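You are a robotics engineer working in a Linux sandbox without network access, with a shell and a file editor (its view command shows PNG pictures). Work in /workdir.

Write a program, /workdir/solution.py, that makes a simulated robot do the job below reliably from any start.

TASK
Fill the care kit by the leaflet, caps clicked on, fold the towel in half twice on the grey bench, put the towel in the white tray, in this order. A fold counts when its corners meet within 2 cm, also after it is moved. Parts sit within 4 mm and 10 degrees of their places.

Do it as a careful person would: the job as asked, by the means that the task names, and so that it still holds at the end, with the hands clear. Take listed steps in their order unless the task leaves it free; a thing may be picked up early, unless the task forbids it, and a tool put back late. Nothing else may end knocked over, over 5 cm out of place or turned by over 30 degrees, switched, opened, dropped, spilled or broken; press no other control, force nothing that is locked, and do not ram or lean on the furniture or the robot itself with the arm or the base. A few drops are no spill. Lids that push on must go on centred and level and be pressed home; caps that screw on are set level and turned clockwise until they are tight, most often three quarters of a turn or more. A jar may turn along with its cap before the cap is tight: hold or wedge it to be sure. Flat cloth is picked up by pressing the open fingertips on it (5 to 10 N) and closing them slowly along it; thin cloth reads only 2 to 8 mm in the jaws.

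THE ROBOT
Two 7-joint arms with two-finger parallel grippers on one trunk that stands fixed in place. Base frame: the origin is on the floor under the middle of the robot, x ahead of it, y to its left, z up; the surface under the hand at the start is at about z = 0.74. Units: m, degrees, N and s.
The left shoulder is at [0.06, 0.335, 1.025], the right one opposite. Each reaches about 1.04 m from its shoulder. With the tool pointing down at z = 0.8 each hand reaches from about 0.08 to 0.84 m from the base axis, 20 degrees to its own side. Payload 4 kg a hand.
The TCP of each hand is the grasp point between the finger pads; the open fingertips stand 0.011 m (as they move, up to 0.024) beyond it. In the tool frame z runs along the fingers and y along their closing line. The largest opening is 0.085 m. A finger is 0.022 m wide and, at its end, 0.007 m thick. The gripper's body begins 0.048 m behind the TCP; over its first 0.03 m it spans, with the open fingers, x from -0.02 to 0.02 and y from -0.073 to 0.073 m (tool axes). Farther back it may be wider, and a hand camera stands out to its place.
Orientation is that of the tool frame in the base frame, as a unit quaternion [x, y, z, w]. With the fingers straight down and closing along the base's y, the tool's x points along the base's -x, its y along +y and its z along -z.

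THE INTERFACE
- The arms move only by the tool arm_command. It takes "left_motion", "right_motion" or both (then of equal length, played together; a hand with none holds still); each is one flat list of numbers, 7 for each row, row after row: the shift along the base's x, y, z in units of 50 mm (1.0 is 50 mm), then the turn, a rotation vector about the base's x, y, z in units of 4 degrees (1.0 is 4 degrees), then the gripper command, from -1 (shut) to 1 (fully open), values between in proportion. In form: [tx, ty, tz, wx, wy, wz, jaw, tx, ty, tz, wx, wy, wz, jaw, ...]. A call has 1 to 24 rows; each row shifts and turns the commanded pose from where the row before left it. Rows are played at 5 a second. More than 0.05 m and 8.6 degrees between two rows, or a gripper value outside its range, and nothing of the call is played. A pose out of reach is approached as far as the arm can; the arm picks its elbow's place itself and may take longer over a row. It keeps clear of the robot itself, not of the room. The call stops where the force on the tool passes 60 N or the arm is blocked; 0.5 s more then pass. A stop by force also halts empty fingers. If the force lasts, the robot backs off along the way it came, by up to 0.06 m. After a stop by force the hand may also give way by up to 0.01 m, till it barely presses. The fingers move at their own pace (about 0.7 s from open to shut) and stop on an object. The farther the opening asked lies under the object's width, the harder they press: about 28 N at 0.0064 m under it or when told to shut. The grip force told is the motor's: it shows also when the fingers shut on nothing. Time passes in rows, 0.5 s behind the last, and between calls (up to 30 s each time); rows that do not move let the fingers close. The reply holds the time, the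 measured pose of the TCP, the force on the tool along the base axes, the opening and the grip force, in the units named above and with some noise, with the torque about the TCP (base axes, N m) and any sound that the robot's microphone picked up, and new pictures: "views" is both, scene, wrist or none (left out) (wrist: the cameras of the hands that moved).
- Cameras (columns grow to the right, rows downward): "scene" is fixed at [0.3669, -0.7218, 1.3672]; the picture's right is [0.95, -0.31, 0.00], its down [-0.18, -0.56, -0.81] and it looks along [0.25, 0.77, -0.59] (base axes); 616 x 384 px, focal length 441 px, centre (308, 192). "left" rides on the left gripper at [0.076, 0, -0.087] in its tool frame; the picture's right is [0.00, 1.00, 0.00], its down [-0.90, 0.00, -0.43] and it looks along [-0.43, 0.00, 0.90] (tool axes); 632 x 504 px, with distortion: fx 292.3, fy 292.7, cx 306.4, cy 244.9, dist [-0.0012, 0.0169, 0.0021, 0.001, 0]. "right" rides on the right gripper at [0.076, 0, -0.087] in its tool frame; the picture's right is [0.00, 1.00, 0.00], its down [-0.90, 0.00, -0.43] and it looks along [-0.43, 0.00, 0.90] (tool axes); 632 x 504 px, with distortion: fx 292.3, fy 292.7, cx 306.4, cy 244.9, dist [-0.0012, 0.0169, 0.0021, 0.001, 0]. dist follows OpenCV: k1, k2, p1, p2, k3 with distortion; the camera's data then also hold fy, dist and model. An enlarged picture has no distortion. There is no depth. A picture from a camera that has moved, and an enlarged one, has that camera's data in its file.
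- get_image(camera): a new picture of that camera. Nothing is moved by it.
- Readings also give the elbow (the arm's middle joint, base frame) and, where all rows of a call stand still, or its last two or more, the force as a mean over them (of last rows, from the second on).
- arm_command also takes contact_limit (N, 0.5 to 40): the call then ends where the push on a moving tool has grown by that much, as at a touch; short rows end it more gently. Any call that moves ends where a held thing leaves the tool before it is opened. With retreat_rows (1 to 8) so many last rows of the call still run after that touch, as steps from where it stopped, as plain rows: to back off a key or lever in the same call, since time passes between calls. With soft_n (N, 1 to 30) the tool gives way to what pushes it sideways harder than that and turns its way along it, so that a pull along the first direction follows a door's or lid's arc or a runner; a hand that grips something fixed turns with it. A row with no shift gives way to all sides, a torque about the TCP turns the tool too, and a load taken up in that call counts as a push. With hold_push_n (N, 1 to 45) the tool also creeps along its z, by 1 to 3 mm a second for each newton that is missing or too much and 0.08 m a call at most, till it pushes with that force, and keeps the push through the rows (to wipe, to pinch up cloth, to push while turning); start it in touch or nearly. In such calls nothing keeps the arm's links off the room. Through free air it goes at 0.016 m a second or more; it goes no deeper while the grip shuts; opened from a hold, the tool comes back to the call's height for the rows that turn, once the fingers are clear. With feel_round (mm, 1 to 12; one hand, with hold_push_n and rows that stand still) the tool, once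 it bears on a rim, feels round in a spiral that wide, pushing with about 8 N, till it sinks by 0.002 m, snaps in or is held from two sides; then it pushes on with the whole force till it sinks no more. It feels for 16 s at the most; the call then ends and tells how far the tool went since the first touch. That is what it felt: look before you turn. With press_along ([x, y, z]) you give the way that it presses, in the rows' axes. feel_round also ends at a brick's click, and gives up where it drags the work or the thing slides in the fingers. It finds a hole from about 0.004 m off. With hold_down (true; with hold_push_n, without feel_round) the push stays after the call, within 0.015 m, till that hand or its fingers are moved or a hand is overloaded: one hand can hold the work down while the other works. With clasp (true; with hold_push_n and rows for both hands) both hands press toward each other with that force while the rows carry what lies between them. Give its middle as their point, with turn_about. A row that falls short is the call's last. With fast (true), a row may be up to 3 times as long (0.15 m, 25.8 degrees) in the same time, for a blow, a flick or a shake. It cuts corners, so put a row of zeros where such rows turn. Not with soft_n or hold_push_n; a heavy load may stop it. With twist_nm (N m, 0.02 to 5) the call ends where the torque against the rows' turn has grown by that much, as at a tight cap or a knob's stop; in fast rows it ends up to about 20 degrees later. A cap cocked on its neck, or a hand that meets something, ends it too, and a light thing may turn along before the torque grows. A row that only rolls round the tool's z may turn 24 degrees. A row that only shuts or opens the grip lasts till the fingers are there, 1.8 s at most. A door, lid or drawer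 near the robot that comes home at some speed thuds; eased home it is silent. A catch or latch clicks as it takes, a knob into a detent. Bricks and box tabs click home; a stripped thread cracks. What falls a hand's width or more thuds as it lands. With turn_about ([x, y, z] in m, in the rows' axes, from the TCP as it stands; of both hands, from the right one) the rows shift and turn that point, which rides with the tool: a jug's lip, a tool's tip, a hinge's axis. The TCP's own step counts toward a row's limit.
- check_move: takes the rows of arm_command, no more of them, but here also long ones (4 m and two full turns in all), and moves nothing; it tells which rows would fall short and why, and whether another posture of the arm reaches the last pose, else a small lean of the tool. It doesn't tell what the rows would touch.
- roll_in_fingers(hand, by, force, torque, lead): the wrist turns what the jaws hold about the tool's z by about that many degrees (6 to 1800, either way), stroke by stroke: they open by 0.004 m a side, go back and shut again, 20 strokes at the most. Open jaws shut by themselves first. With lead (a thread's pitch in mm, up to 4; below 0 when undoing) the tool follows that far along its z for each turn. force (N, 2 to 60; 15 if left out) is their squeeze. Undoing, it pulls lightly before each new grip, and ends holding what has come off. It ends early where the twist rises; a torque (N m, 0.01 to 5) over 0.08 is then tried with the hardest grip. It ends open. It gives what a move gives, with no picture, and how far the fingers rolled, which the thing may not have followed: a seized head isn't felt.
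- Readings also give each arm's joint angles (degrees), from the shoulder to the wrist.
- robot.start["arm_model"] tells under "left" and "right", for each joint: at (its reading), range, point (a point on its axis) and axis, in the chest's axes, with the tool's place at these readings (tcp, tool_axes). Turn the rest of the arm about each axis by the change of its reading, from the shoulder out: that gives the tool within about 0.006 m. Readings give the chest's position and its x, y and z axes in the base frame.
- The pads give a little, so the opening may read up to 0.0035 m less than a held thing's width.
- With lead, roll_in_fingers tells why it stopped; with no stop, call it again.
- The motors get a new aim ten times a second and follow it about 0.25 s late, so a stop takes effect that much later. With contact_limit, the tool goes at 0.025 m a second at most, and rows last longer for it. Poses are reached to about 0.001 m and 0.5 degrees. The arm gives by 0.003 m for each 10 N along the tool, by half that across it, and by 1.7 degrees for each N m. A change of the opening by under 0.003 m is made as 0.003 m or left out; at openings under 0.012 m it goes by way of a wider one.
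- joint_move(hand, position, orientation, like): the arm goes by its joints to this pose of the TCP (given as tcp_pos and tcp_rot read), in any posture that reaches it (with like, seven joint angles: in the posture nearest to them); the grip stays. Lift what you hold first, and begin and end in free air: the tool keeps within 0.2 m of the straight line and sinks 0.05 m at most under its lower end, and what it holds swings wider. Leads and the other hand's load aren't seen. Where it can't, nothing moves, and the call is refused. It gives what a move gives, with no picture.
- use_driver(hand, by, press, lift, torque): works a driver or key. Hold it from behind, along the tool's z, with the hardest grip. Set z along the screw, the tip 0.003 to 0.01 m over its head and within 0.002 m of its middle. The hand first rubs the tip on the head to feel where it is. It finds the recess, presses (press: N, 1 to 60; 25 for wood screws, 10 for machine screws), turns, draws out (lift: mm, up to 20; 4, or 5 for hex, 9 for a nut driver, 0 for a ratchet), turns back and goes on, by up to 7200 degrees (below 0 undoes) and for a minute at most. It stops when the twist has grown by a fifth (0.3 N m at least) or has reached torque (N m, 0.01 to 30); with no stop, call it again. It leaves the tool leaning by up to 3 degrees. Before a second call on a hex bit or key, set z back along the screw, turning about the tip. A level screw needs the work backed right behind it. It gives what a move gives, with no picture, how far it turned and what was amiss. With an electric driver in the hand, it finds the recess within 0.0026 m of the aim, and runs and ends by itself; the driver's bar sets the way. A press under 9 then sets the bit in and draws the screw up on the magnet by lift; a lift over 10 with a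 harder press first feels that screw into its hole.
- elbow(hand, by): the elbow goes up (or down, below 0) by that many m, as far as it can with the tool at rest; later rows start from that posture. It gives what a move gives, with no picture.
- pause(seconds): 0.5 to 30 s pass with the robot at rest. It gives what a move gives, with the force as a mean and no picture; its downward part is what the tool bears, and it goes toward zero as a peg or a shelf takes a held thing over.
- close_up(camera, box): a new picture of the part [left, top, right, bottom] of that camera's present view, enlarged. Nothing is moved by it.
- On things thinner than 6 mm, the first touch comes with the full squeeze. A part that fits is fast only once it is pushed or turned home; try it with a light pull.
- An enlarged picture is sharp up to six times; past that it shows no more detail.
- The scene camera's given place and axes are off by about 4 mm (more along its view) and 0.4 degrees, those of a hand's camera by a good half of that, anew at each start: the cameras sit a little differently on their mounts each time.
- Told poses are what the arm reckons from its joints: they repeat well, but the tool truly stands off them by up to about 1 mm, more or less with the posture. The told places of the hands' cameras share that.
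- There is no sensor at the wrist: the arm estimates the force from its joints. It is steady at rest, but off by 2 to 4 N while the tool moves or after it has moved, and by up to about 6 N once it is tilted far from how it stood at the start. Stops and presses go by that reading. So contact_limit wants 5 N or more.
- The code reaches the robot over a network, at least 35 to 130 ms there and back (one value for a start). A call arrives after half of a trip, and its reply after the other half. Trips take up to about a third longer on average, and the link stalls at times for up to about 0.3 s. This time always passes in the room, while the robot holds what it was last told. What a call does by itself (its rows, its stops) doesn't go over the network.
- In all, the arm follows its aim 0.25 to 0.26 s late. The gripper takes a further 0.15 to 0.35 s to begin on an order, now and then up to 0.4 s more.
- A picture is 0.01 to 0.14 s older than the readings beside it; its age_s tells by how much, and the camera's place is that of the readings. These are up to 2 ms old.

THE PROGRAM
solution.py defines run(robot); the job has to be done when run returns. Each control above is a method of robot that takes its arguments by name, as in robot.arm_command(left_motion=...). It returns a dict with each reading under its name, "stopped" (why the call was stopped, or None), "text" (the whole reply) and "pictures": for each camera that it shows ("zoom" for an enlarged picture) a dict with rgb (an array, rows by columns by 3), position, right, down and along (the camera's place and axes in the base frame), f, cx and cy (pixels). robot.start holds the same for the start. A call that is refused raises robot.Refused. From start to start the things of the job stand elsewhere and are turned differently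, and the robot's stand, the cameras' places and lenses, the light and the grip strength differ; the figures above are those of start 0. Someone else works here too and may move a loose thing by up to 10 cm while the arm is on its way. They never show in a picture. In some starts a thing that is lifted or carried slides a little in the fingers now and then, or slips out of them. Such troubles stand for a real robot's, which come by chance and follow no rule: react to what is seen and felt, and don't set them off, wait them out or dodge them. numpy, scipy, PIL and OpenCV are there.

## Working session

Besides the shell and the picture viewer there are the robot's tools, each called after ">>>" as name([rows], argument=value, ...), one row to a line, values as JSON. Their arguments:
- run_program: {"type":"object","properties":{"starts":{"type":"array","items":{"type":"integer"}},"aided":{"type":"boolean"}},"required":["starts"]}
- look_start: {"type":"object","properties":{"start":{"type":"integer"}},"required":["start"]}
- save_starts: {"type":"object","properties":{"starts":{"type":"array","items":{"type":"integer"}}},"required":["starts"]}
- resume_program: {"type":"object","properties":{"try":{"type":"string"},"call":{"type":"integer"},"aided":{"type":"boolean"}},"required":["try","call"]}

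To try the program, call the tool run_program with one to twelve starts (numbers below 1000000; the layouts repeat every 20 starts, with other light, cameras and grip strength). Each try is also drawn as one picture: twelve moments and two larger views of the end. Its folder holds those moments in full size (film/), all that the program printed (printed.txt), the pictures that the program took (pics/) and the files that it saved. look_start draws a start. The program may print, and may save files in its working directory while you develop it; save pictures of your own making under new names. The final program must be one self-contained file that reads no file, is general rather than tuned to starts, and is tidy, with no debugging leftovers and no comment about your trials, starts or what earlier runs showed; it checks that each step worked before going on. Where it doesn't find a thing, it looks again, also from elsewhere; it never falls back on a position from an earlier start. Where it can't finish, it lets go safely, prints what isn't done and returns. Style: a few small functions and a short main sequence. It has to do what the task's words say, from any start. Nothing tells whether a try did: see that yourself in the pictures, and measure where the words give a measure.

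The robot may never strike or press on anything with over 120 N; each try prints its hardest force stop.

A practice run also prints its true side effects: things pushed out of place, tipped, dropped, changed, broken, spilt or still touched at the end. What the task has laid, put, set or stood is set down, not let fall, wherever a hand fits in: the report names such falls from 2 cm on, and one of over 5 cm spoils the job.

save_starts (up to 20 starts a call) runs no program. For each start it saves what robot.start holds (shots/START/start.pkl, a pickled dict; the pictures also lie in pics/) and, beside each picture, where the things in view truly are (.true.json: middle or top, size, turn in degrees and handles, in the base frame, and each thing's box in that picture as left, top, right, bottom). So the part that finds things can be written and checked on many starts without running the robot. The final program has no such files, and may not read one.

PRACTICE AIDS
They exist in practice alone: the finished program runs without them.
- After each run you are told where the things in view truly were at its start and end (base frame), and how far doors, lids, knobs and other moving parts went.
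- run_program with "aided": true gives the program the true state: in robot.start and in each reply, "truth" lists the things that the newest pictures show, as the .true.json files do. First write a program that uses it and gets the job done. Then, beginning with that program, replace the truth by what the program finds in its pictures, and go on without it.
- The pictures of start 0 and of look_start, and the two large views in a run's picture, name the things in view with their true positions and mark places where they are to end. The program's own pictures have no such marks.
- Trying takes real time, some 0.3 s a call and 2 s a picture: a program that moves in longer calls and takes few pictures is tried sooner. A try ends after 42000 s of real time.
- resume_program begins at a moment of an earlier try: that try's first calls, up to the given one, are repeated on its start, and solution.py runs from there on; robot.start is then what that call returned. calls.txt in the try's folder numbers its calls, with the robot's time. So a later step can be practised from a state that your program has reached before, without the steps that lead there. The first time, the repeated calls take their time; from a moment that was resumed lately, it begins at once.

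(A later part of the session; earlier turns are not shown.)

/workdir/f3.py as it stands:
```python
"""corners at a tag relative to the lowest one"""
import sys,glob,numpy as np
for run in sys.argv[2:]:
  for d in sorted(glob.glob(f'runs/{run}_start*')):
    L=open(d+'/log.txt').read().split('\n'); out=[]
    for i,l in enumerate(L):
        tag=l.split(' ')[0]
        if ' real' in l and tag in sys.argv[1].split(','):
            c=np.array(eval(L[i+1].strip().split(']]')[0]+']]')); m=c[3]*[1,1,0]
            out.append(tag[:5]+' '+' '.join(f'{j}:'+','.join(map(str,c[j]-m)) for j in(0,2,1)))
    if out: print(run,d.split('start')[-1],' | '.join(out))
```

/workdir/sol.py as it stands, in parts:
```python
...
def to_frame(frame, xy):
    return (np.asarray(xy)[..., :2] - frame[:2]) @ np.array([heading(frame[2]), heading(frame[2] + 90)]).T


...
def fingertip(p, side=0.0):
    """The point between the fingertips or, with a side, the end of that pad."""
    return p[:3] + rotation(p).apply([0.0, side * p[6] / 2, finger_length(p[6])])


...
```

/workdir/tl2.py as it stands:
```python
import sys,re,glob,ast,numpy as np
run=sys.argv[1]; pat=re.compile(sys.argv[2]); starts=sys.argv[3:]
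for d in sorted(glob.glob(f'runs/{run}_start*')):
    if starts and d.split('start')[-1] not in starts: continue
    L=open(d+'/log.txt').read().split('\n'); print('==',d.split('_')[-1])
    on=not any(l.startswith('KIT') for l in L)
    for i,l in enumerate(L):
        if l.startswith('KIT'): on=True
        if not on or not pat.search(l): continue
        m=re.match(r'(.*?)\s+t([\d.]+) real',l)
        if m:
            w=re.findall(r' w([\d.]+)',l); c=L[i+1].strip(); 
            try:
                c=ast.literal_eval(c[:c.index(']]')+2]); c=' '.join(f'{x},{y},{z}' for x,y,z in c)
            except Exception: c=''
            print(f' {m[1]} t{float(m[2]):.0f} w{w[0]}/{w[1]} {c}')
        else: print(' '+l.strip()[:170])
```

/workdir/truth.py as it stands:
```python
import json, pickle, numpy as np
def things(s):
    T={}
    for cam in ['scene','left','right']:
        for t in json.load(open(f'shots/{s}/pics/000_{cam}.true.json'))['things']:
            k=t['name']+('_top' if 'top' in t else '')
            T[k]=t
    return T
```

View /workdir/viz/a.png

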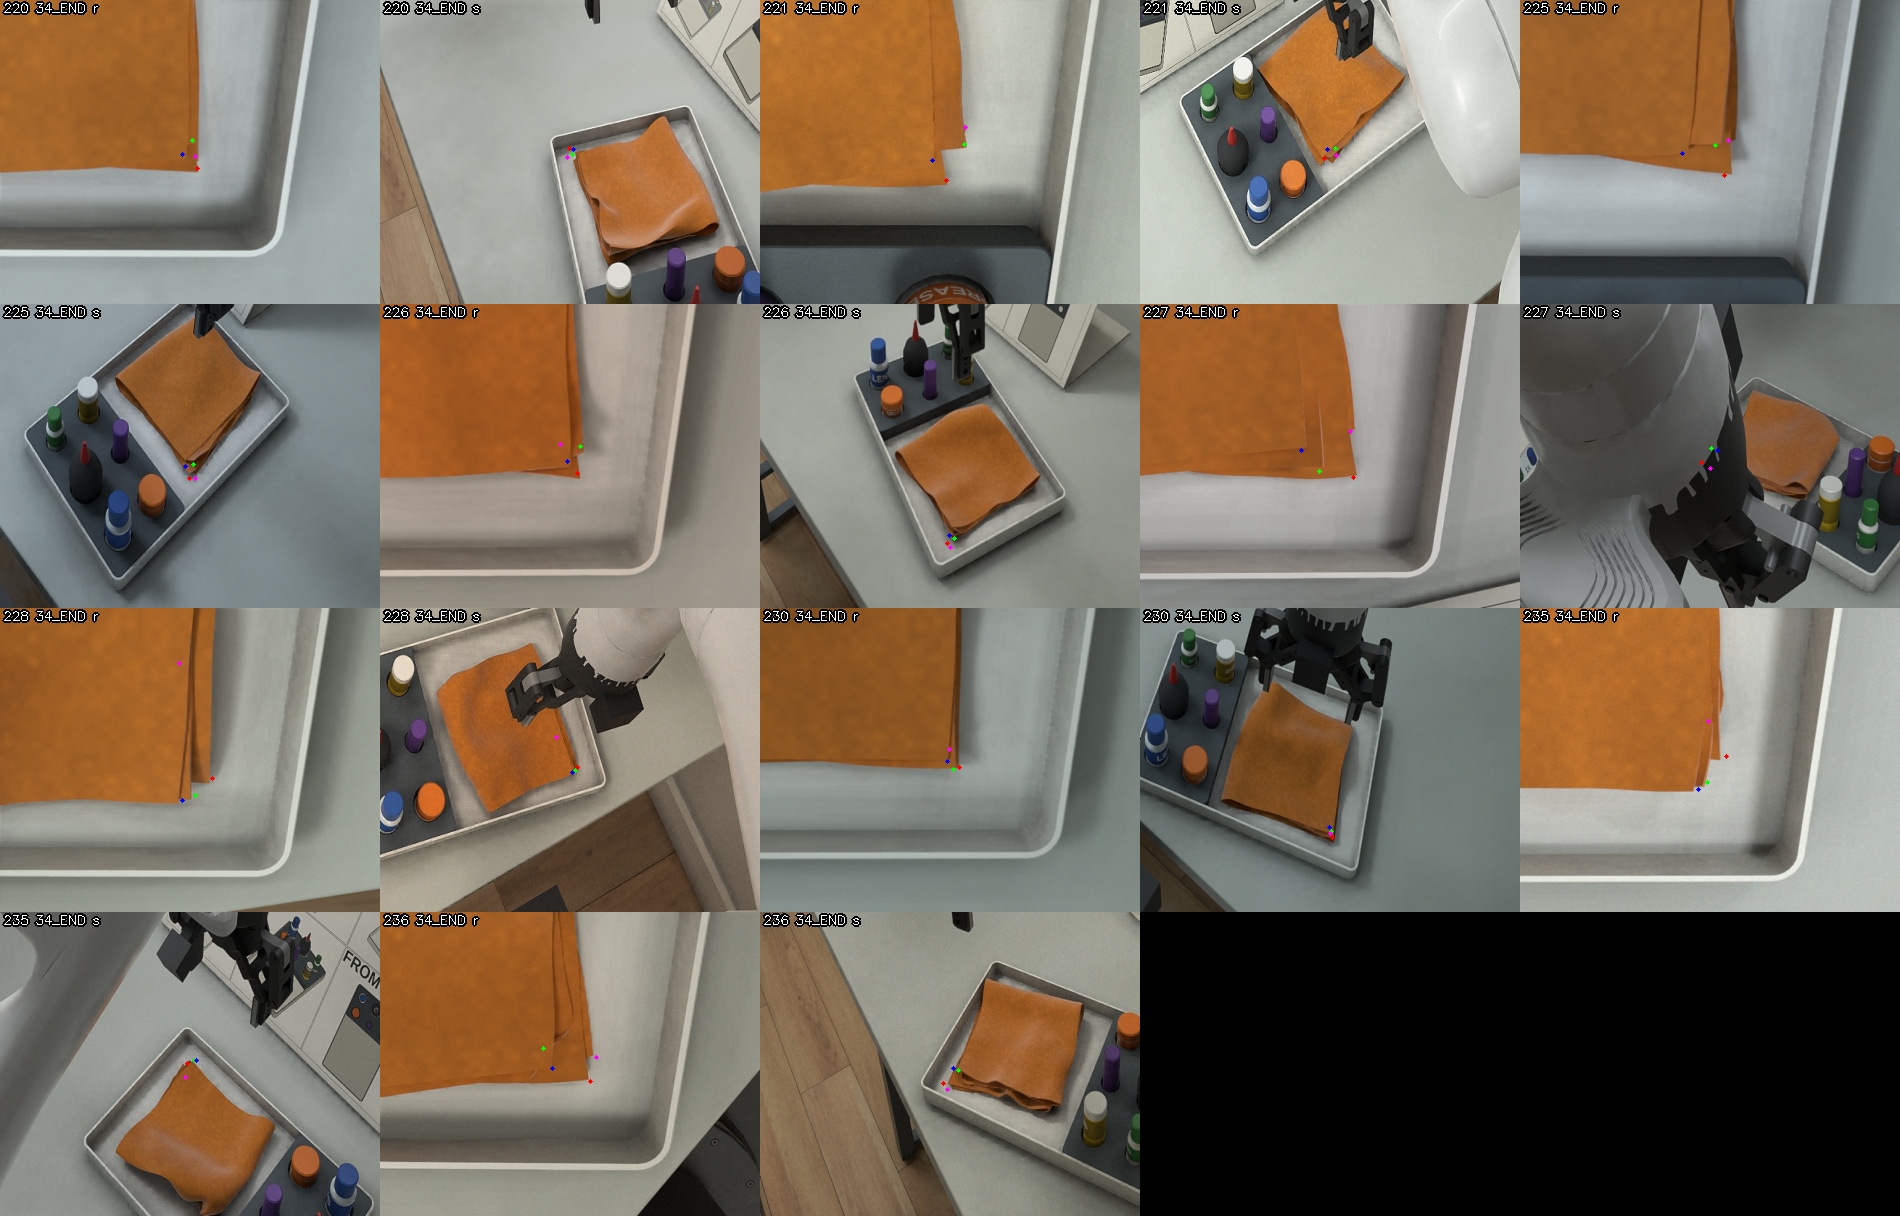

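```bash
cd /workdir; cat > t28.py <<'E'
"""corners in the frame of the towel's corner (a: along the side that the fingers enter, b: finger direction) at the stages"""
import sys,glob,re,ast,pickle,numpy as np
from sol import *
for d in sorted(glob.glob(f'runs/{sys.argv[1]}_start*')):
    fs=glob.glob(d+'/snap_*_laid.pkl')
    if not fs: continue
    s=pickle.load(open(fs[-1],'rb')); p=s['pose']['right']; L=open(d+'/log.txt').read().split('\n')
    way=[l for l in L if l.startswith('way')][-1]; ang=float(way.split()[1])
    tip=fingertip(p); out=[]
    for tag in('laid','END'):
        i=max(i for i,l in enumerate(L) if l.startswith(tag+' '))
        c=np.array(ast.literal_eval(L[i+1].strip().split(']]')[0]+']]'))/1000
        loc=np.c_[to_frame(np.r_[tip[:2],ang],c),c[:,2]]*1000
        out.append(tag+' '+' '.join(f'{j}:'+','.join(map(str,loc[j].round().astype(int))) for j in(3,0,1,2)))
    print(d.split('start')[-1],way,'|',' | '.join(out),[l for l in L if l.startswith('in tray')][-1][8:])
    print('    ',[l.strip() for l in L if 'right off' in l][-1],[l.strip() for l in L if 'left off' in l][-1])
E
python3 t28.py 059; python3 z2.py 5 380 '059_220,221,225,226,227,228,230,235,236:laid|passed:scene'
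```

```text
220 way -105 0 | laid 3:-23,-16,31 0:-29,-14,29 1:-17,-15,34 2:-21,-12,33 | END 3:-24,-29,7 0:-23,-27,20 1:-15,-24,19 2:-18,-21,21 [[70, -70], [68, -61], [65, -65], [72, -71]]
     right off [[-30, 1, -20], [-19, -1, -22], [-23, -2, -20], [-25, 1, -24]] w 4.3 left off [[-43, 2, -40], [-48, 7, -31], [-44, 9, -35], [-43, -12, -33]] w 4.3
221 way -90 0 | laid 3:-8,-14,38 0:-25,-12,42 1:-6,-18,46 2:-16,-13,44 | END 3:-16,-25,5 0:-33,-20,8 1:-17,-22,19 2:-25,-14,11 [[-64, 80], [-66, 64], [-58, 72], [-69, 63]]
     right off [[-31, 1, -10], [-17, -1, -24], [-27, -2, -15], [-17, 2, -17]] w 3.8 left off [[-33, -6, -41], [-44, 10, -31], [-37, 4, -38], [-38, -11, -24]] w 3.8
225 way -7 8 | laid 3:-7,-16,32 0:-18,-15,33 1:-9,-15,34 2:-13,-6,27 | END 3:-9,-26,5 0:-19,-24,13 1:-7,-19,19 2:-12,-10,11 [[-68, 65], [-62, 54], [-54, 59], [-70, 56]]
     right off [[-21, 1, -23], [-8, 0, -22], [-12, 0, -12], [-11, 2, -22]] w 4.1 left off [[-46, 2, -32], [-47, 14, -20], [-39, 7, -22], [-45, -8, -19]] w 4.4
226 way -14 0 | laid 3:-10,-4,18 0:-24,-13,28 1:-17,-14,30 2:-19,-10,28 | END 3:-13,-23,5 0:-19,-27,19 1:-9,-27,21 2:-14,-22,23 [[-65, -71], [-56, -70], [-60, -66], [-60, -67]]
     right off [[-28, 0, -16], [-19, -1, -18], [-21, -2, -14], [-14, 1, -4]] w 4.0 left off [[-34, 0, -32], [-39, 11, -26], [-37, 10, -30], [-30, -11, -24]] w 4.4
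227 way 165 0 | laid 3:-7,-16,33 0:-24,-16,36 1:-19,-10,31 2:-12,-6,28 | END 3:-8,-27,5 0:-23,-29,7 1:-17,-15,20 2:-11,-9,17 [[73, -70], [59, -63], [53, -58], [71, -55]]
     right off [[-28, -1, -25], [-19, -2, -19], [-10, -3, -14], [-16, 0, -25]] w 4.4 left off [[-42, 9, -37], [-37, 19, -25], [-36, 17, -19], [-43, -10, -25]] w 4.7
228 way -10 0 | laid 3:12,-2,17 0:-24,-27,29 1:-29,-21,33 2:-29,-17,31 | END 3:12,-18,5 0:-25,-31,8 1:-28,-25,15 2:-30,-21,15 [[-71, -75], [-75, -68], [-76, -65], [-35, -61]]
     right off [[-25, 9, -27], [-27, -2, -26], [-27, -6, -21], [11, 1, -1]] w 5.6 left off [[-47, -5, -39], [-45, 8, -40], [-41, 9, -41], [-29, -19, -10]] w 4.4
230 way 17 8 | laid 3:-21,-14,27 0:-26,-14,29 1:-25,-16,32 2:-19,-12,30 | END 3:-21,-22,5 0:-26,-25,9 1:-24,-21,17 2:-22,-19,17 [[-73, -69], [-71, -65], [-68, -63], [-68, -66]]
     right off [[-27, 1, -18], [-24, 0, -22], [-20, -1, -19], [-23, 2, -16]] w 4.0 left off [[-42, 1, -35], [-43, 13, -34], [-41, 13, -31], [-37, -5, -31]] w 4.0
235 way 185 0 | laid 3:-7,-4,19 0:-16,-15,31 1:-21,-8,37 2:-21,-6,36 | END 3:-4,-24,5 0:-11,-27,20 1:-17,-20,26 2:-20,-18,25 [[-58, -71], [-64, -64], [-67, -62], [-50, -67]]
     right off [[-23, 0, -16], [-21, -1, -18], [-23, -2, -14], [-13, 2, -1]] w 4.5 left off [[-39, -6, -27], [-41, 11, -27], [-40, 12, -32], [-36, -15, -20]] w 4.5
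236 way -59 0 | laid 3:-11,-20,42 0:-17,-20,44 1:-8,-8,34 2:-11,-11,39 | END 3:-21,-34,5 0:-28,-32,8 1:-15,-14,15 2:-20,-17,19 [[75, -75], [58, -62], [60, -67], [77, -68]]
     right off [[-29, 1, -22], [-14, -1, -10], [-19, -2, -14], [-23, 2, -24]] w 4.4 left off [[-42, -5, -38], [-40, 9, -29], [-41, 11, -33], [-42, -11, -32]] w 4.0
20
```

View /workdir/viz/a.png

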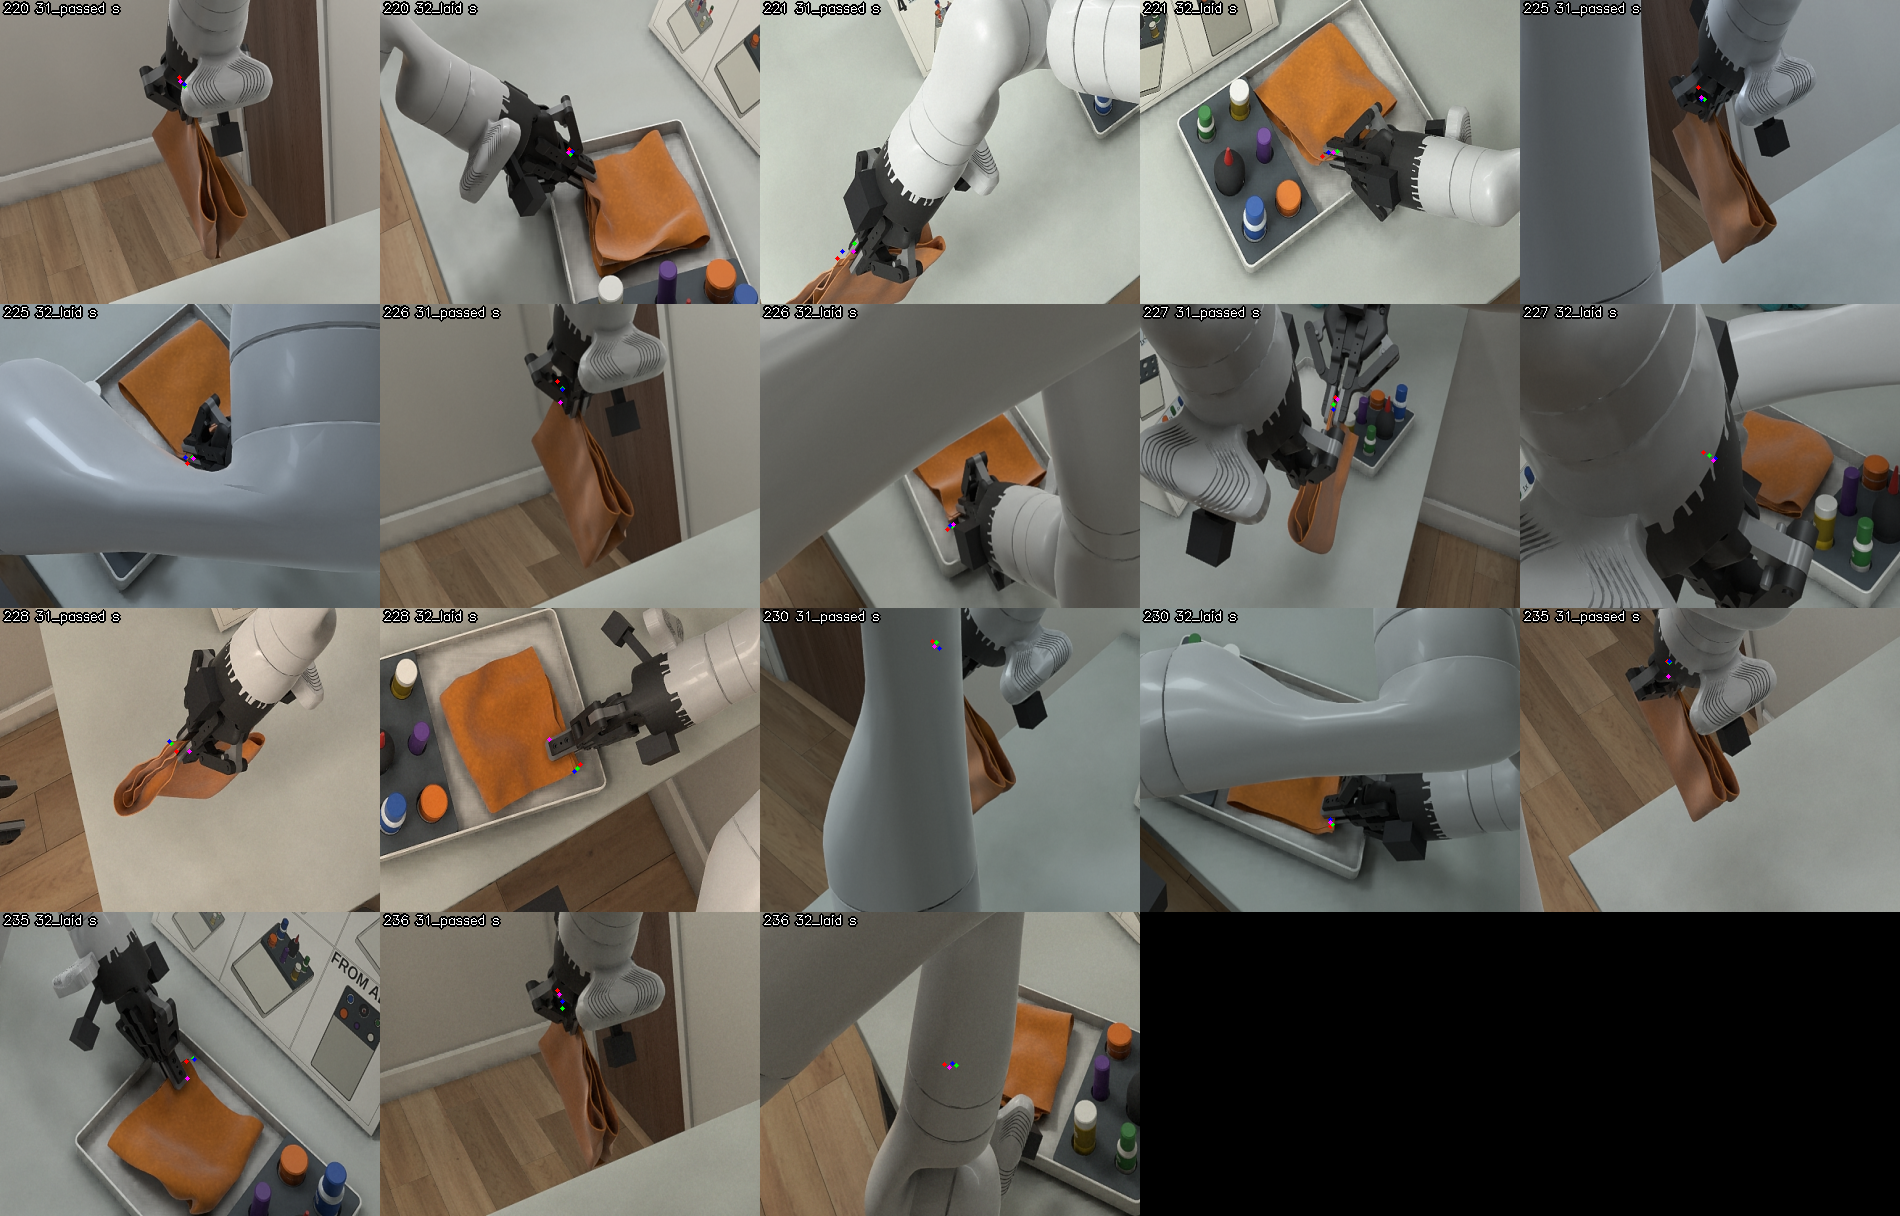

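```bash
cd /workdir; grep -l "patted\|ironed" runs/*/log.txt | sed 's/_start.*//' | sort | uniq -c; python3 f3.py freed,off,patted,ironed 050 052 053 | cut -c1-330 | grep "patte\|irone" | sed 's/^\(... ...\).*| \([^|]*| \(patte\|irone\)\)/\1 \2/' | head -40; grep -n "def pat" -A14 old_src13/d_fold.py old_src14/d_fold.py | head -60
```

```text
      4 runs/018
      9 runs/049
     12 runs/050
      3 runs/053
050 140 patte 0:-3,-2,5 2:-12,7,9 1:2,3,14 | patte 0:-3,-3,5 2:-12,7,7 1:1,3,12
050 141 patte 0:-12,-3,5 2:-25,-1,5 1:-29,37,7 | patte 0:-12,-4,6 2:-28,1,5 1:-41,37,12
050 142 patte 0:0,-6,16 2:3,-8,12 1:0,-4,10 | patte 0:-2,-8,13 2:3,-7,15 1:1,-3,15
050 143 patte 0:-133,-84,16 2:-160,-105,11 1:-112,-85,5 | patte 0:-136,-82,14 2:-161,-101,10 1:-112,-84,5
050 144 patte 0:0,-5,5 2:-6,-8,5 1:-12,5,5 | patte 0:0,-5,5 2:-8,-9,5 1:-14,5,5
050 145 patte 0:17,2,5 2:31,9,6 1:30,8,5 | patte 0:18,4,5 2:31,15,5 1:31,10,5
050 146 patte 0:-5,6,5 2:13,0,10 1:23,5,21 | patte 0:-6,6,5 2:12,0,9 1:22,5,21
050 147 patte 0:-12,-6,5 2:2,-10,5 1:-14,-16,12 | patte 0:-11,-5,5 2:4,-11,5 1:-9,-16,12
050 149 patte 0:-26,-1,14 2:-15,-23,9 1:-16,-15,13 | patte 0:-30,-1,7 2:-19,-27,7 1:-20,-16,9
050 150 patte 0:18,14,7 2:21,13,6 1:3,24,16 | patte 0:18,14,6 2:22,12,5 1:3,23,16
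050 151 patte 0:5,-4,5 2:-19,35,8 1:78,-49,40 | patte 0:5,-4,5 2:-18,39,16 1:77,-48,39
050 152 patte 0:-18,0,5 2:22,-9,11 1:18,-16,12 | patte 0:-19,-1,5 2:22,-9,10 1:18,-17,10
053 189 off 0:2,3,1 2:21,-1,12 1:36,-3,19 | patte 0:-1,2,1 2:22,-1,10 1:37,-2,18
053 193 off 0:-1,4,2 2:2,5,4 1:27,-1,17 | patte 0:-1,4,2 2:2,5,4 1:27,-1,17
053 196 off 0:-3,-8,1 2:2,1,5 1:21,-13,15 | patte 0:-3,-8,1 2:2,1,5 1:21,-13,15
old_src13/d_fold.py:471:    def pat(self, xy, floor, yaw):
old_src13/d_fold.py-472-        """Press the folded towel flat at a place with the right hand's shut fingertips."""
old_src13/d_fold.py-473-        p = level_pose("right", xy, floor + 4 * PLY, yaw)
old_src13/d_fold.py-474-        self.arms.go("right", changed(p, 0.06 * UP), step=0.05)
old_src13/d_fold.py-475-        self.press({"right": p}, 12.0)
old_src13/d_fold.py-476-        self.arms.go("right", changed(p, 0.02 * UP), changed(p, 0.06 * UP), step=0.03, rest=1)
old_src13/d_fold.py-477-        self.note("patted")
old_src13/d_fold.py-478-
old_src13/d_fold.py-479-    def pick_folded(self, corners):
old_src13/d_fold.py-480-        """The right hand presses the four corners flat, and shuts across them so that they rise in one pleat."""
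old_src13/d_fold.py-481-        arms = self.arms
old_src13/d_fold.py-482-        corners = self.find(corners, 0.04)
old_src13/d_fold.py-483-        self.note("FOLD2")
old_src13/d_fold.py-484-        diagonal, yaw = heading(corners.angle + 45), corners.angle + 225
old_src13/d_fold.py-485-        arms.go("left", pose([0.42, self.left + 0.12, BENCH_Z + 0.3], 240), step=0.05)
```

```bash
cd /workdir; python3 tl2.py 059 'FOLD2|slid|edge|under|gripped|left off|offered|right off' 228 235 226 | cut -c1-170 | awk '/==/{p=0;print} /FOLD2/{p=1} p&&!/==/'; python3 z2.py 4 470 '059_228,235,226,220:28_find|29_gripped:left:w' '059_228,235,226,220:offered:right:w'
```

```text
== start226
 FOLD2 t515 w84.7/85.1 389,192,6 400,189,14 394,189,17 392,190,1
 slid t532 w84.7/85.1 402,486,-18 398,486,0 399,490,1 405,472,-24
 edge 0.0 overhang 0.037 0.018
 under t542 w78.8/85.1 404,494,5 398,484,14 399,488,17 406,488,-5
 gripped t547 w4.4/85.1 403,493,11 398,484,19 400,488,20 407,489,-2
 left off [[-34, 0, -32], [-39, 11, -26], [-37, 10, -30], [-30, -11, -24]] w 4.4
 offered t561 w4.0/70.5 464,199,276 475,199,267 474,201,271 452,208,269
 right off [[-28, 0, -16], [-19, -1, -18], [-21, -2, -14], [-14, 1, -4]] w 4.0
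== start228
 FOLD2 t514 w85.2/85.2 334,41,3 335,42,10 336,45,11 337,40,1
 slid t527 w85.2/85.2 332,334,-25 334,344,-14 337,343,-12 331,325,-28
 edge -0.001 overhang 0.046 0.024
 under t538 w79.2/85.2 337,344,-11 335,347,3 338,346,6 340,340,-9
 gripped t542 w4.4/85.2 331,350,8 333,347,21 337,347,22 349,327,-14
 left off [[-47, -5, -39], [-45, 8, -40], [-41, 9, -41], [-29, -19, -10]] w 4.4
 offered t556 w4.4/70.5 393,36,277 418,43,277 418,46,278 376,60,245
 right off [[-25, 9, -27], [-27, -2, -26], [-27, -6, -21], [11, 1, -1]] w 5.6
== start235
 FOLD2 t536 w85.1/85.1 385,43,3 389,44,15 384,43,18 385,41,1
 slid t549 w85.1/85.1 386,333,-15 386,338,2 386,342,3 388,325,-21
 edge 0.0 overhang 0.036 0.031
 under t560 w79.4/85.1 387,340,1 386,336,16 385,340,19 390,336,-8
 gripped t565 w4.5/85.1 387,340,4 385,334,20 386,339,22 390,336,-7
 left off [[-39, -6, -27], [-41, 11, -27], [-40, 12, -32], [-36, -15, -20]] w 4.5
 offered t578 w3.8/70.4 395,49,273 409,50,266 409,50,273 377,59,267
 right off [[-23, 0, -16], [-21, -1, -18], [-23, -2, -14], [-13, 2, -1]] w 4.5
12
```

View /workdir/viz/a.png

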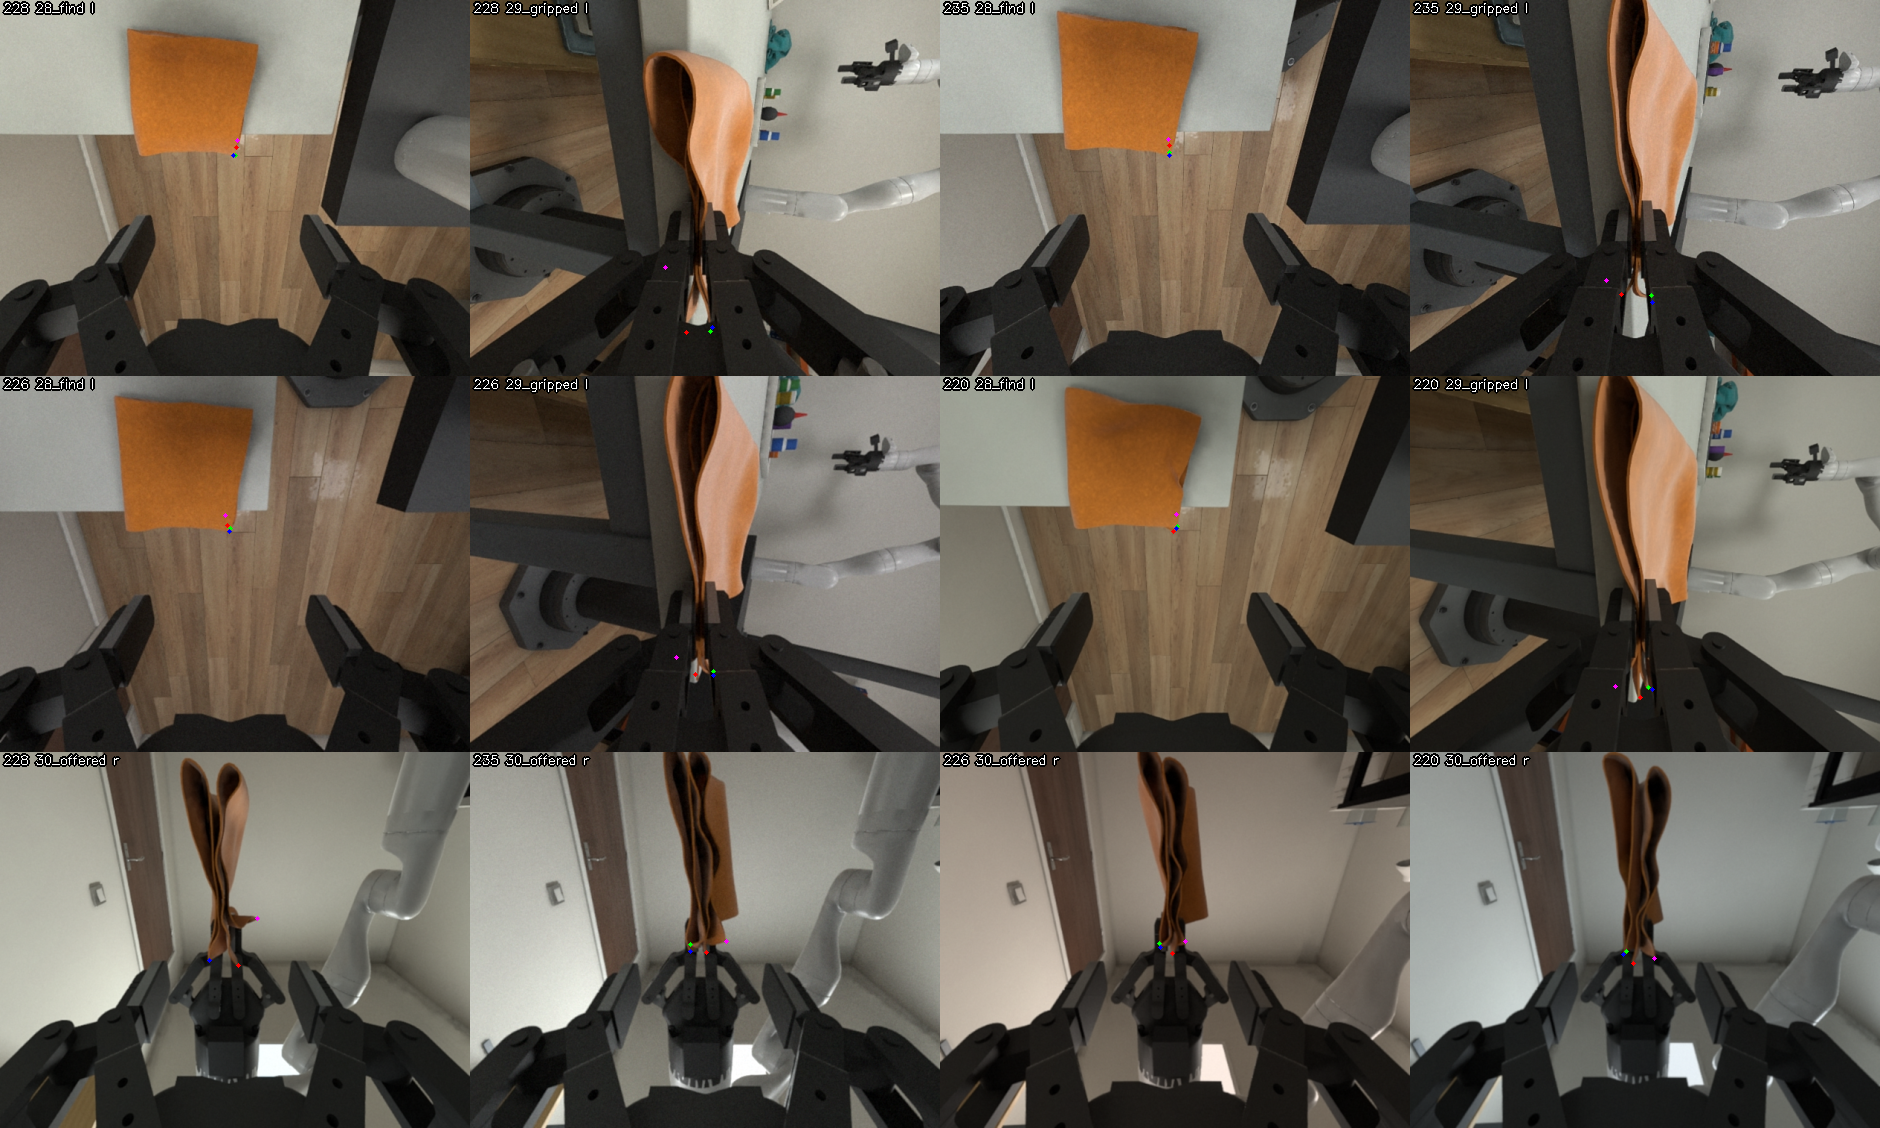

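```bash
cd /workdir; grep -H "MOVED" runs/059_*/log.txt | grep -v "cap\|lid" | cut -c1-220; python3 tl2.py 059 'look|SPOILT|Begin|!!|short|untwist|now|rightgrip|flank|MOVED|drawn|edge|gripped|Not done' 223 229 231 | cut -c1-150
```

```text
runs/059_start225/log.txt:  MOVED care kit leaflet [0.724, -0.221, 0.873] [0.747, -0.216, 0.873] -96.0 -101.0 0 t 416.1 tcp [0.4799, -0.2606, 1.0203]
runs/059_start228/log.txt:  MOVED care kit leaflet [0.722, -0.206, 0.873] [0.739, -0.199, 0.873] -85.0 -89.0 0 t 376.0 tcp [0.4801, -0.2623, 1.0189]
runs/059_start230/log.txt:  MOVED care kit leaflet [0.721, -0.254, 0.873] [0.734, -0.251, 0.873] -98.0 -101.0 0 t 395.1 tcp [0.4798, -0.3107, 1.0197]
runs/059_start235/log.txt:  MOVED care kit leaflet [0.773, -0.239, 0.873] [0.788, -0.233, 0.873] -85.0 -88.0 0 t 391.7 tcp [0.4801, -0.2608, 1.0193]
runs/059_start236/log.txt:  MOVED white tray [0.538, -0.286, 0.751] [0.532, -0.291, 0.751] -148.0 -149.0 0 t 178.4 tcp [0.6232, -0.3199, 0.7885]
runs/059_start236/log.txt:  MOVED lens mist bottle [0.659, -0.358, 0.783] [0.652, -0.364, 0.783] -148.0 -148.0 0 t 178.4 tcp [0.6232, -0.3199, 0.7885]
runs/059_start236/log.txt:  MOVED black dust blower [0.604, -0.391, 0.792] [0.597, -0.397, 0.792] -148.0 -149.0 0 t 178.4 tcp [0.6232, -0.3199, 0.7885]
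runs/059_start236/log.txt:  MOVED anti-fog dropper [0.549, -0.425, 0.776] [0.541, -0.43, 0.776] -148.0 -149.0 0 t 178.4 tcp [0.6232, -0.3199, 0.7885]
runs/059_start236/log.txt:  MOVED purple lens brush [0.574, -0.345, 0.775] [0.567, -0.35, 0.775] -148.0 -149.0 0 t 178.4 tcp [0.6232, -0.3199, 0.7885]
runs/059_start236/log.txt:  MOVED yellow swab tube [0.522, -0.38, 0.777] [0.515, -0.384, 0.777] -148.0 -149.0 0 t 178.4 tcp [0.6232, -0.3199, 0.7885]
runs/059_start236/log.txt:  MOVED white tray [0.532, -0.291, 0.751] [0.529, -0.285, 0.751] -149.0 -149.0 0 t 187.6 tcp [0.6219, -0.3109, 0.7881]
runs/059_start236/log.txt:  MOVED lens mist bottle [0.652, -0.364, 0.783] [0.649, -0.359, 0.783] -148.0 -148.0 0 t 187.6 tcp [0.6219, -0.3109, 0.7881]
runs/059_start236/log.txt:  MOVED black dust blower [0.597, -0.397, 0.792] [0.594, -0.391, 0.792] -149.0 -149.0 0 t 187.6 tcp [0.6219, -0.3109, 0.7881]
runs/059_start236/log.txt:  MOVED anti-fog dropper [0.541, -0.43, 0.776] [0.538, -0.424, 0.776] -149.0 -149.0 0 t 187.6 tcp [0.6219, -0.3109, 0.7881]
runs/059_start236/log.txt:  MOVED purple lens brush [0.567, -0.35, 0.775] [0.564, -0.344, 0.775] -149.0 -149.0 0 t 187.6 tcp [0.6219, -0.3109, 0.7881]
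runs/059_start236/log.txt:  MOVED yellow swab tube [0.515, -0.384, 0.777] [0.511, -0.378, 0.777] -149.0 -149.0 0 t 187.6 tcp [0.6219, -0.3109, 0.7881]
== start223
 look area 0.0229 t251 w85.3/85.3 701,18,1 673,116,1 528,81,1 565,-4,1
 drawn t281 w2.7/3.2 619,8,55 633,189,31 390,224,2 418,-67,1
 look area 0.0734 t290 w84.0/83.6 642,-7,1 634,201,1 379,222,2 419,-68,1
 flank t306 w2.1/70.3 602,-42,1 641,167,7 369,179,2 458,-88,55
 flank t308 w2.1/70.3 602,-42,1 641,167,7 369,179,2 458,-88,55
 flank [12.0, -5.0, -12.0] 0.1
 rightgrip t314 w2.1/1.7 602,-42,1 641,167,7 369,179,2 460,-88,54
 edge -0.002 overhang 0.025 0.025
 gripped t345 w1.7/1.7 601,-3,1 643,244,1 399,333,7 399,55,34
 drawn t362 w2.1/1.7 427,-15,2 420,263,1 635,259,95 635,17,89
 look area 0.0714 t372 w85.3/85.3 433,-16,2 421,263,1 644,294,9 634,2,2
 flank t386 w2.3/70.3 465,46,130 410,219,1 634,244,9 539,-30,26
 flank t388 w2.3/70.3 465,46,130 410,219,1 634,244,9 539,-30,26
 Beginning anew: the right hand did not get the corner
 look area 0.0574 t398 w85.3/85.3 436,-47,11 410,219,1 643,244,6 548,-32,2
 drawn t425 w2.7/3.6 434,-31,1 419,253,1 621,280,57 621,-6,60
 look area 0.0696 t434 w85.3/83.2 436,-29,1 426,255,1 635,285,3 640,-6,3
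 !! stopped in row 5 (left hand): the held thing left the tool; the commanded pose is now the measured one {'left': [0.516, 0.014, 0.869, 271.919, 1.1
 Beginning anew: stopped in row 5 (left hand): the held thing left the tool; the commanded pose is now the measured one
 look area 0.0675 t452 w82.7/83.2 424,-35,1 419,245,1 647,267,2 600,-22,3
 flank t467 w2.3/69.9 471,-81,67 415,186,1 635,212,3 527,-60,27
 flank t469 w2.3/69.9 471,-81,67 415,186,1 635,212,3 527,-60,27
 flank [5.0, -25.0, -1.0] 0.0
 rightgrip t475 w2.3/1.7 475,-81,64 415,186,1 635,211,3 527,-60,27
 edge -0.003 overhang 0.022 0.022
 gripped t506 w2.1/1.7 417,52,29 420,330,-1 637,298,3 505,35,6
 drawn t522 w1.7/1.7 627,9,83 629,265,84 410,300,1 402,3,1
 look area 0.0778 t533 w85.3/84.0 636,-7,26 683,263,34 416,299,1 405,1,1
 Not done: fold the towel twice, put the towel in the tray (dev time limit).
== start229
 look area 0.0221 t270 w85.3/85.3 656,87,5 645,192,1 492,176,2 519,91,1
 drawn t298 w4.1/3.5 623,106,61 622,266,43 390,363,1 405,74,1
 look area 0.0706 t308 w83.2/85.3 659,86,1 652,256,1 393,366,1 406,76,1
 flank t324 w1.9/70.5 585,16,1 617,190,1 380,322,1 471,51,37
 flank t325 w1.9/70.5 585,16,1 617,190,1 380,322,1 471,51,37
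 flank [29.0, -7.0, -33.0] 0.1
 rightgrip t332 w1.9/2.4 520,33,1 613,186,1 378,313,1 472,49,41
 edge -0.001 overhang 0.021 0.021
 gripped t363 w1.9/2.4 453,114,1 577,243,1 399,433,8 402,156,41
 drawn t380 w1.9/2.4 622,76,17 436,288,1 650,364,85 638,108,86
 look area 0.0505 t391 w85.3/83.2 611,70,1 451,298,1 680,363,1 682,86,14
 drawn t418 w3.2/5.7 498,54,13 439,341,1 623,364,56 608,89,73
 look area 0.0589 t428 w85.3/83.7 497,54,13 441,340,1 655,373,1 653,89,16
 flank t443 w2.7/71.6 522,29,101 438,280,1 660,325,1 592,62,1
 flank t444 w2.7/71.6 522,29,101 438,280,1 660,325,1 592,62,1
 flank [22.0, -31.0, 59.0] 0.5
 Beginning anew: the right hand did not get the corner
 look area 0.0528 t455 w85.3/82.9 550,7,13 437,276,1 661,331,1 601,64,1
 short {'left': [2.0, -2.0, 4.0, -0.0, 0.0, 0.0], 'right': [1.0, 1.0, 8.0, -0.0, 0.0, 0.0]}
 short {'left': [0.0, 2.0, -3.0, 0.0, -0.0, -0.0], 'right': [-2.0, -1.0, -9.0, 0.0, -1.0, -0.0]}
 drawn t485 w2.7/4.1 622,86,62 621,379,65 386,350,3 444,60,5
 look area 0.0680 t493 w84.0/83.7 616,87,10 625,375,6 389,347,3 457,58,5
 Not done: fold the towel twice, put the towel in the tray (dev time limit).
== start231
 look area 0.0226 t245 w85.3/84.8 445,-44,1 458,54,1 290,58,1 308,-30,1
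 drawn t275 w4.8/8.8 520,-33,64 523,141,48 302,228,3 319,-62,1
 look area 0.0661 t285 w85.3/84.0 560,-39,3 552,151,1 308,230,3 323,-61,1
 flank t300 w9.2/69.9 492,-128,1 531,74,1 294,178,3 363,-91,59
 flank t301 w9.2/69.9 492,-128,1 531,74,1 294,178,3 363,-91,59
 flank [15.0, -11.0, -9.0] 0.3
 rightgrip t308 w9.2/1.7 450,-130,1 526,64,1 294,178,3 366,-90,59
 edge 0.0 overhang 0.023 0.023
 gripped t338 w1.7/1.7 445,-59,1 523,123,1 313,284,9 313,9,36
 drawn t355 w1.7/1.7 329,-70,7 313,218,4 537,213,95 539,-35,89
 look area 0.0725 t365 w84.8/83.6 329,-73,7 319,217,4 547,227,15 527,-62,2
 flank t380 w2.3/69.5 363,-105,67 308,162,4 529,179,14 442,-96,20
 flank t381 w2.3/69.5 363,-105,67 308,162,4 529,179,14 442,-96,20
 flank [11.0, -11.0, -2.0] 0.2
 rightgrip t388 w2.3/1.7 358,-105,67 308,162,4 529,179,14 442,-96,20
 edge -0.001 overhang 0.005 0.005
 edge -0.002 overhang 0.008 0.008
 edge -0.004 overhang 0.008 0.008
 Beginning anew: the left hand did not get the towel's edge
 untwist right [-42.6, 66.9, -104.9, 129.6, -117.2, -41.4, 90.7]
 now [-8.4, 17.6, -14.6, 90.9, 4.6, 72.0, 17.9] 431.3
 look area 0.0516 t433 w84.8/85.3 311,4,6 306,266,-30 530,277,17 427,9,2
 drawn t460 w2.3/2.3 523,-50,67 480,175,30 300,184,9 299,-33,1
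 look area 0.0611 t469 w84.8/85.3 523,-50,13 480,188,4 304,185,3 304,-34,1
 Not done: fold the towel twice, put the towel in the tray (dev time limit).
```

```bash
cd /workdir; cat t11h.py t27.py | head -70; python3 z2.py 4 470 '059_223,229,231:look:left:w'
```

```text
import numpy as np, sol, dev
from sol import *
from truth import things
def hand_points(p):
    R=rotation(p); pts=[]
    for z,r in((-0.05,0.04),(-0.09,0.05),(-0.14,0.05),(-0.2,0.05),(-0.26,0.05),(-0.31,0.06)):
        pts+=[(r*np.cos(a),r*np.sin(a),z) for a in np.arange(0,6.28,0.5)]
    pts+=[(0.1,y,z) for y in(-0.045,0.045) for z in(-0.08,-0.12)]+[(x,y,-0.05) for x in(-.02,.02) for y in(-.06,.06)]
    return p[:3]+R.apply(pts)
exec(open('t26.py').read().split('for s in range(20)')[0])
for s in range(20):
    T=things(s); tr=T['white tray']; bx,by=dev.BENCH[s]
    lf=T.get('care kit leaflet',dict(centre=[bx+0.125,by+0.115],yaw=-90))
    for yaw in (tr['yaw'],tr['yaw']+180):
        f=np.r_[tr['centre'][:2],yaw]; q=to_frame(f,T['blue mist cap']['centre'])
        if q[1]<0: tray=f
    centre=from_frame(tray,POCKET); out=[]; easy=easy_yaw('right',centre)
    for k in (0,90,-90):
        a=easy-157+wrap(tray[2]+k-easy+157)
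        ideal=way_of(centre,a,'right'); way=laying_way(centre,a); L=[stretch('right',p) for p in ideal]; B=[bend(p) for p in way]
        back=[np.linalg.norm(p[4:6]-q[4:6]) for p,q in zip(way,ideal)]
        pts=np.vstack([hand_points(p) for p in way])
        q=to_frame(np.r_[lf['centre'][:2],lf['yaw']+90],pts)
        gap=(-0.0965+(pts[:,2]-0.74)*0.193/0.265-q[:,0])*0.81
        gap=np.where((np.abs(q[:,1])<0.23)&(pts[:,2]<1.02),gap,1).min()
        strain=max(abs(stretch("right", p) - 0.48) for p in way) + max(abs(p[3] - easy) for p in way) / 1500
        out.append((round(strain,2),f"a{a:4.0f} L{min(L):.2f}-{max(L):.2f} j6 {max(B):3.0f} back{max(back):3.0f}/{back[-1]:2.0f} g{gap*1000:4.0f}"))
    print(f'{s:2d}',' | '.join(f"{a:4.2f} {b}" for a,b in sorted(out)))
16
```

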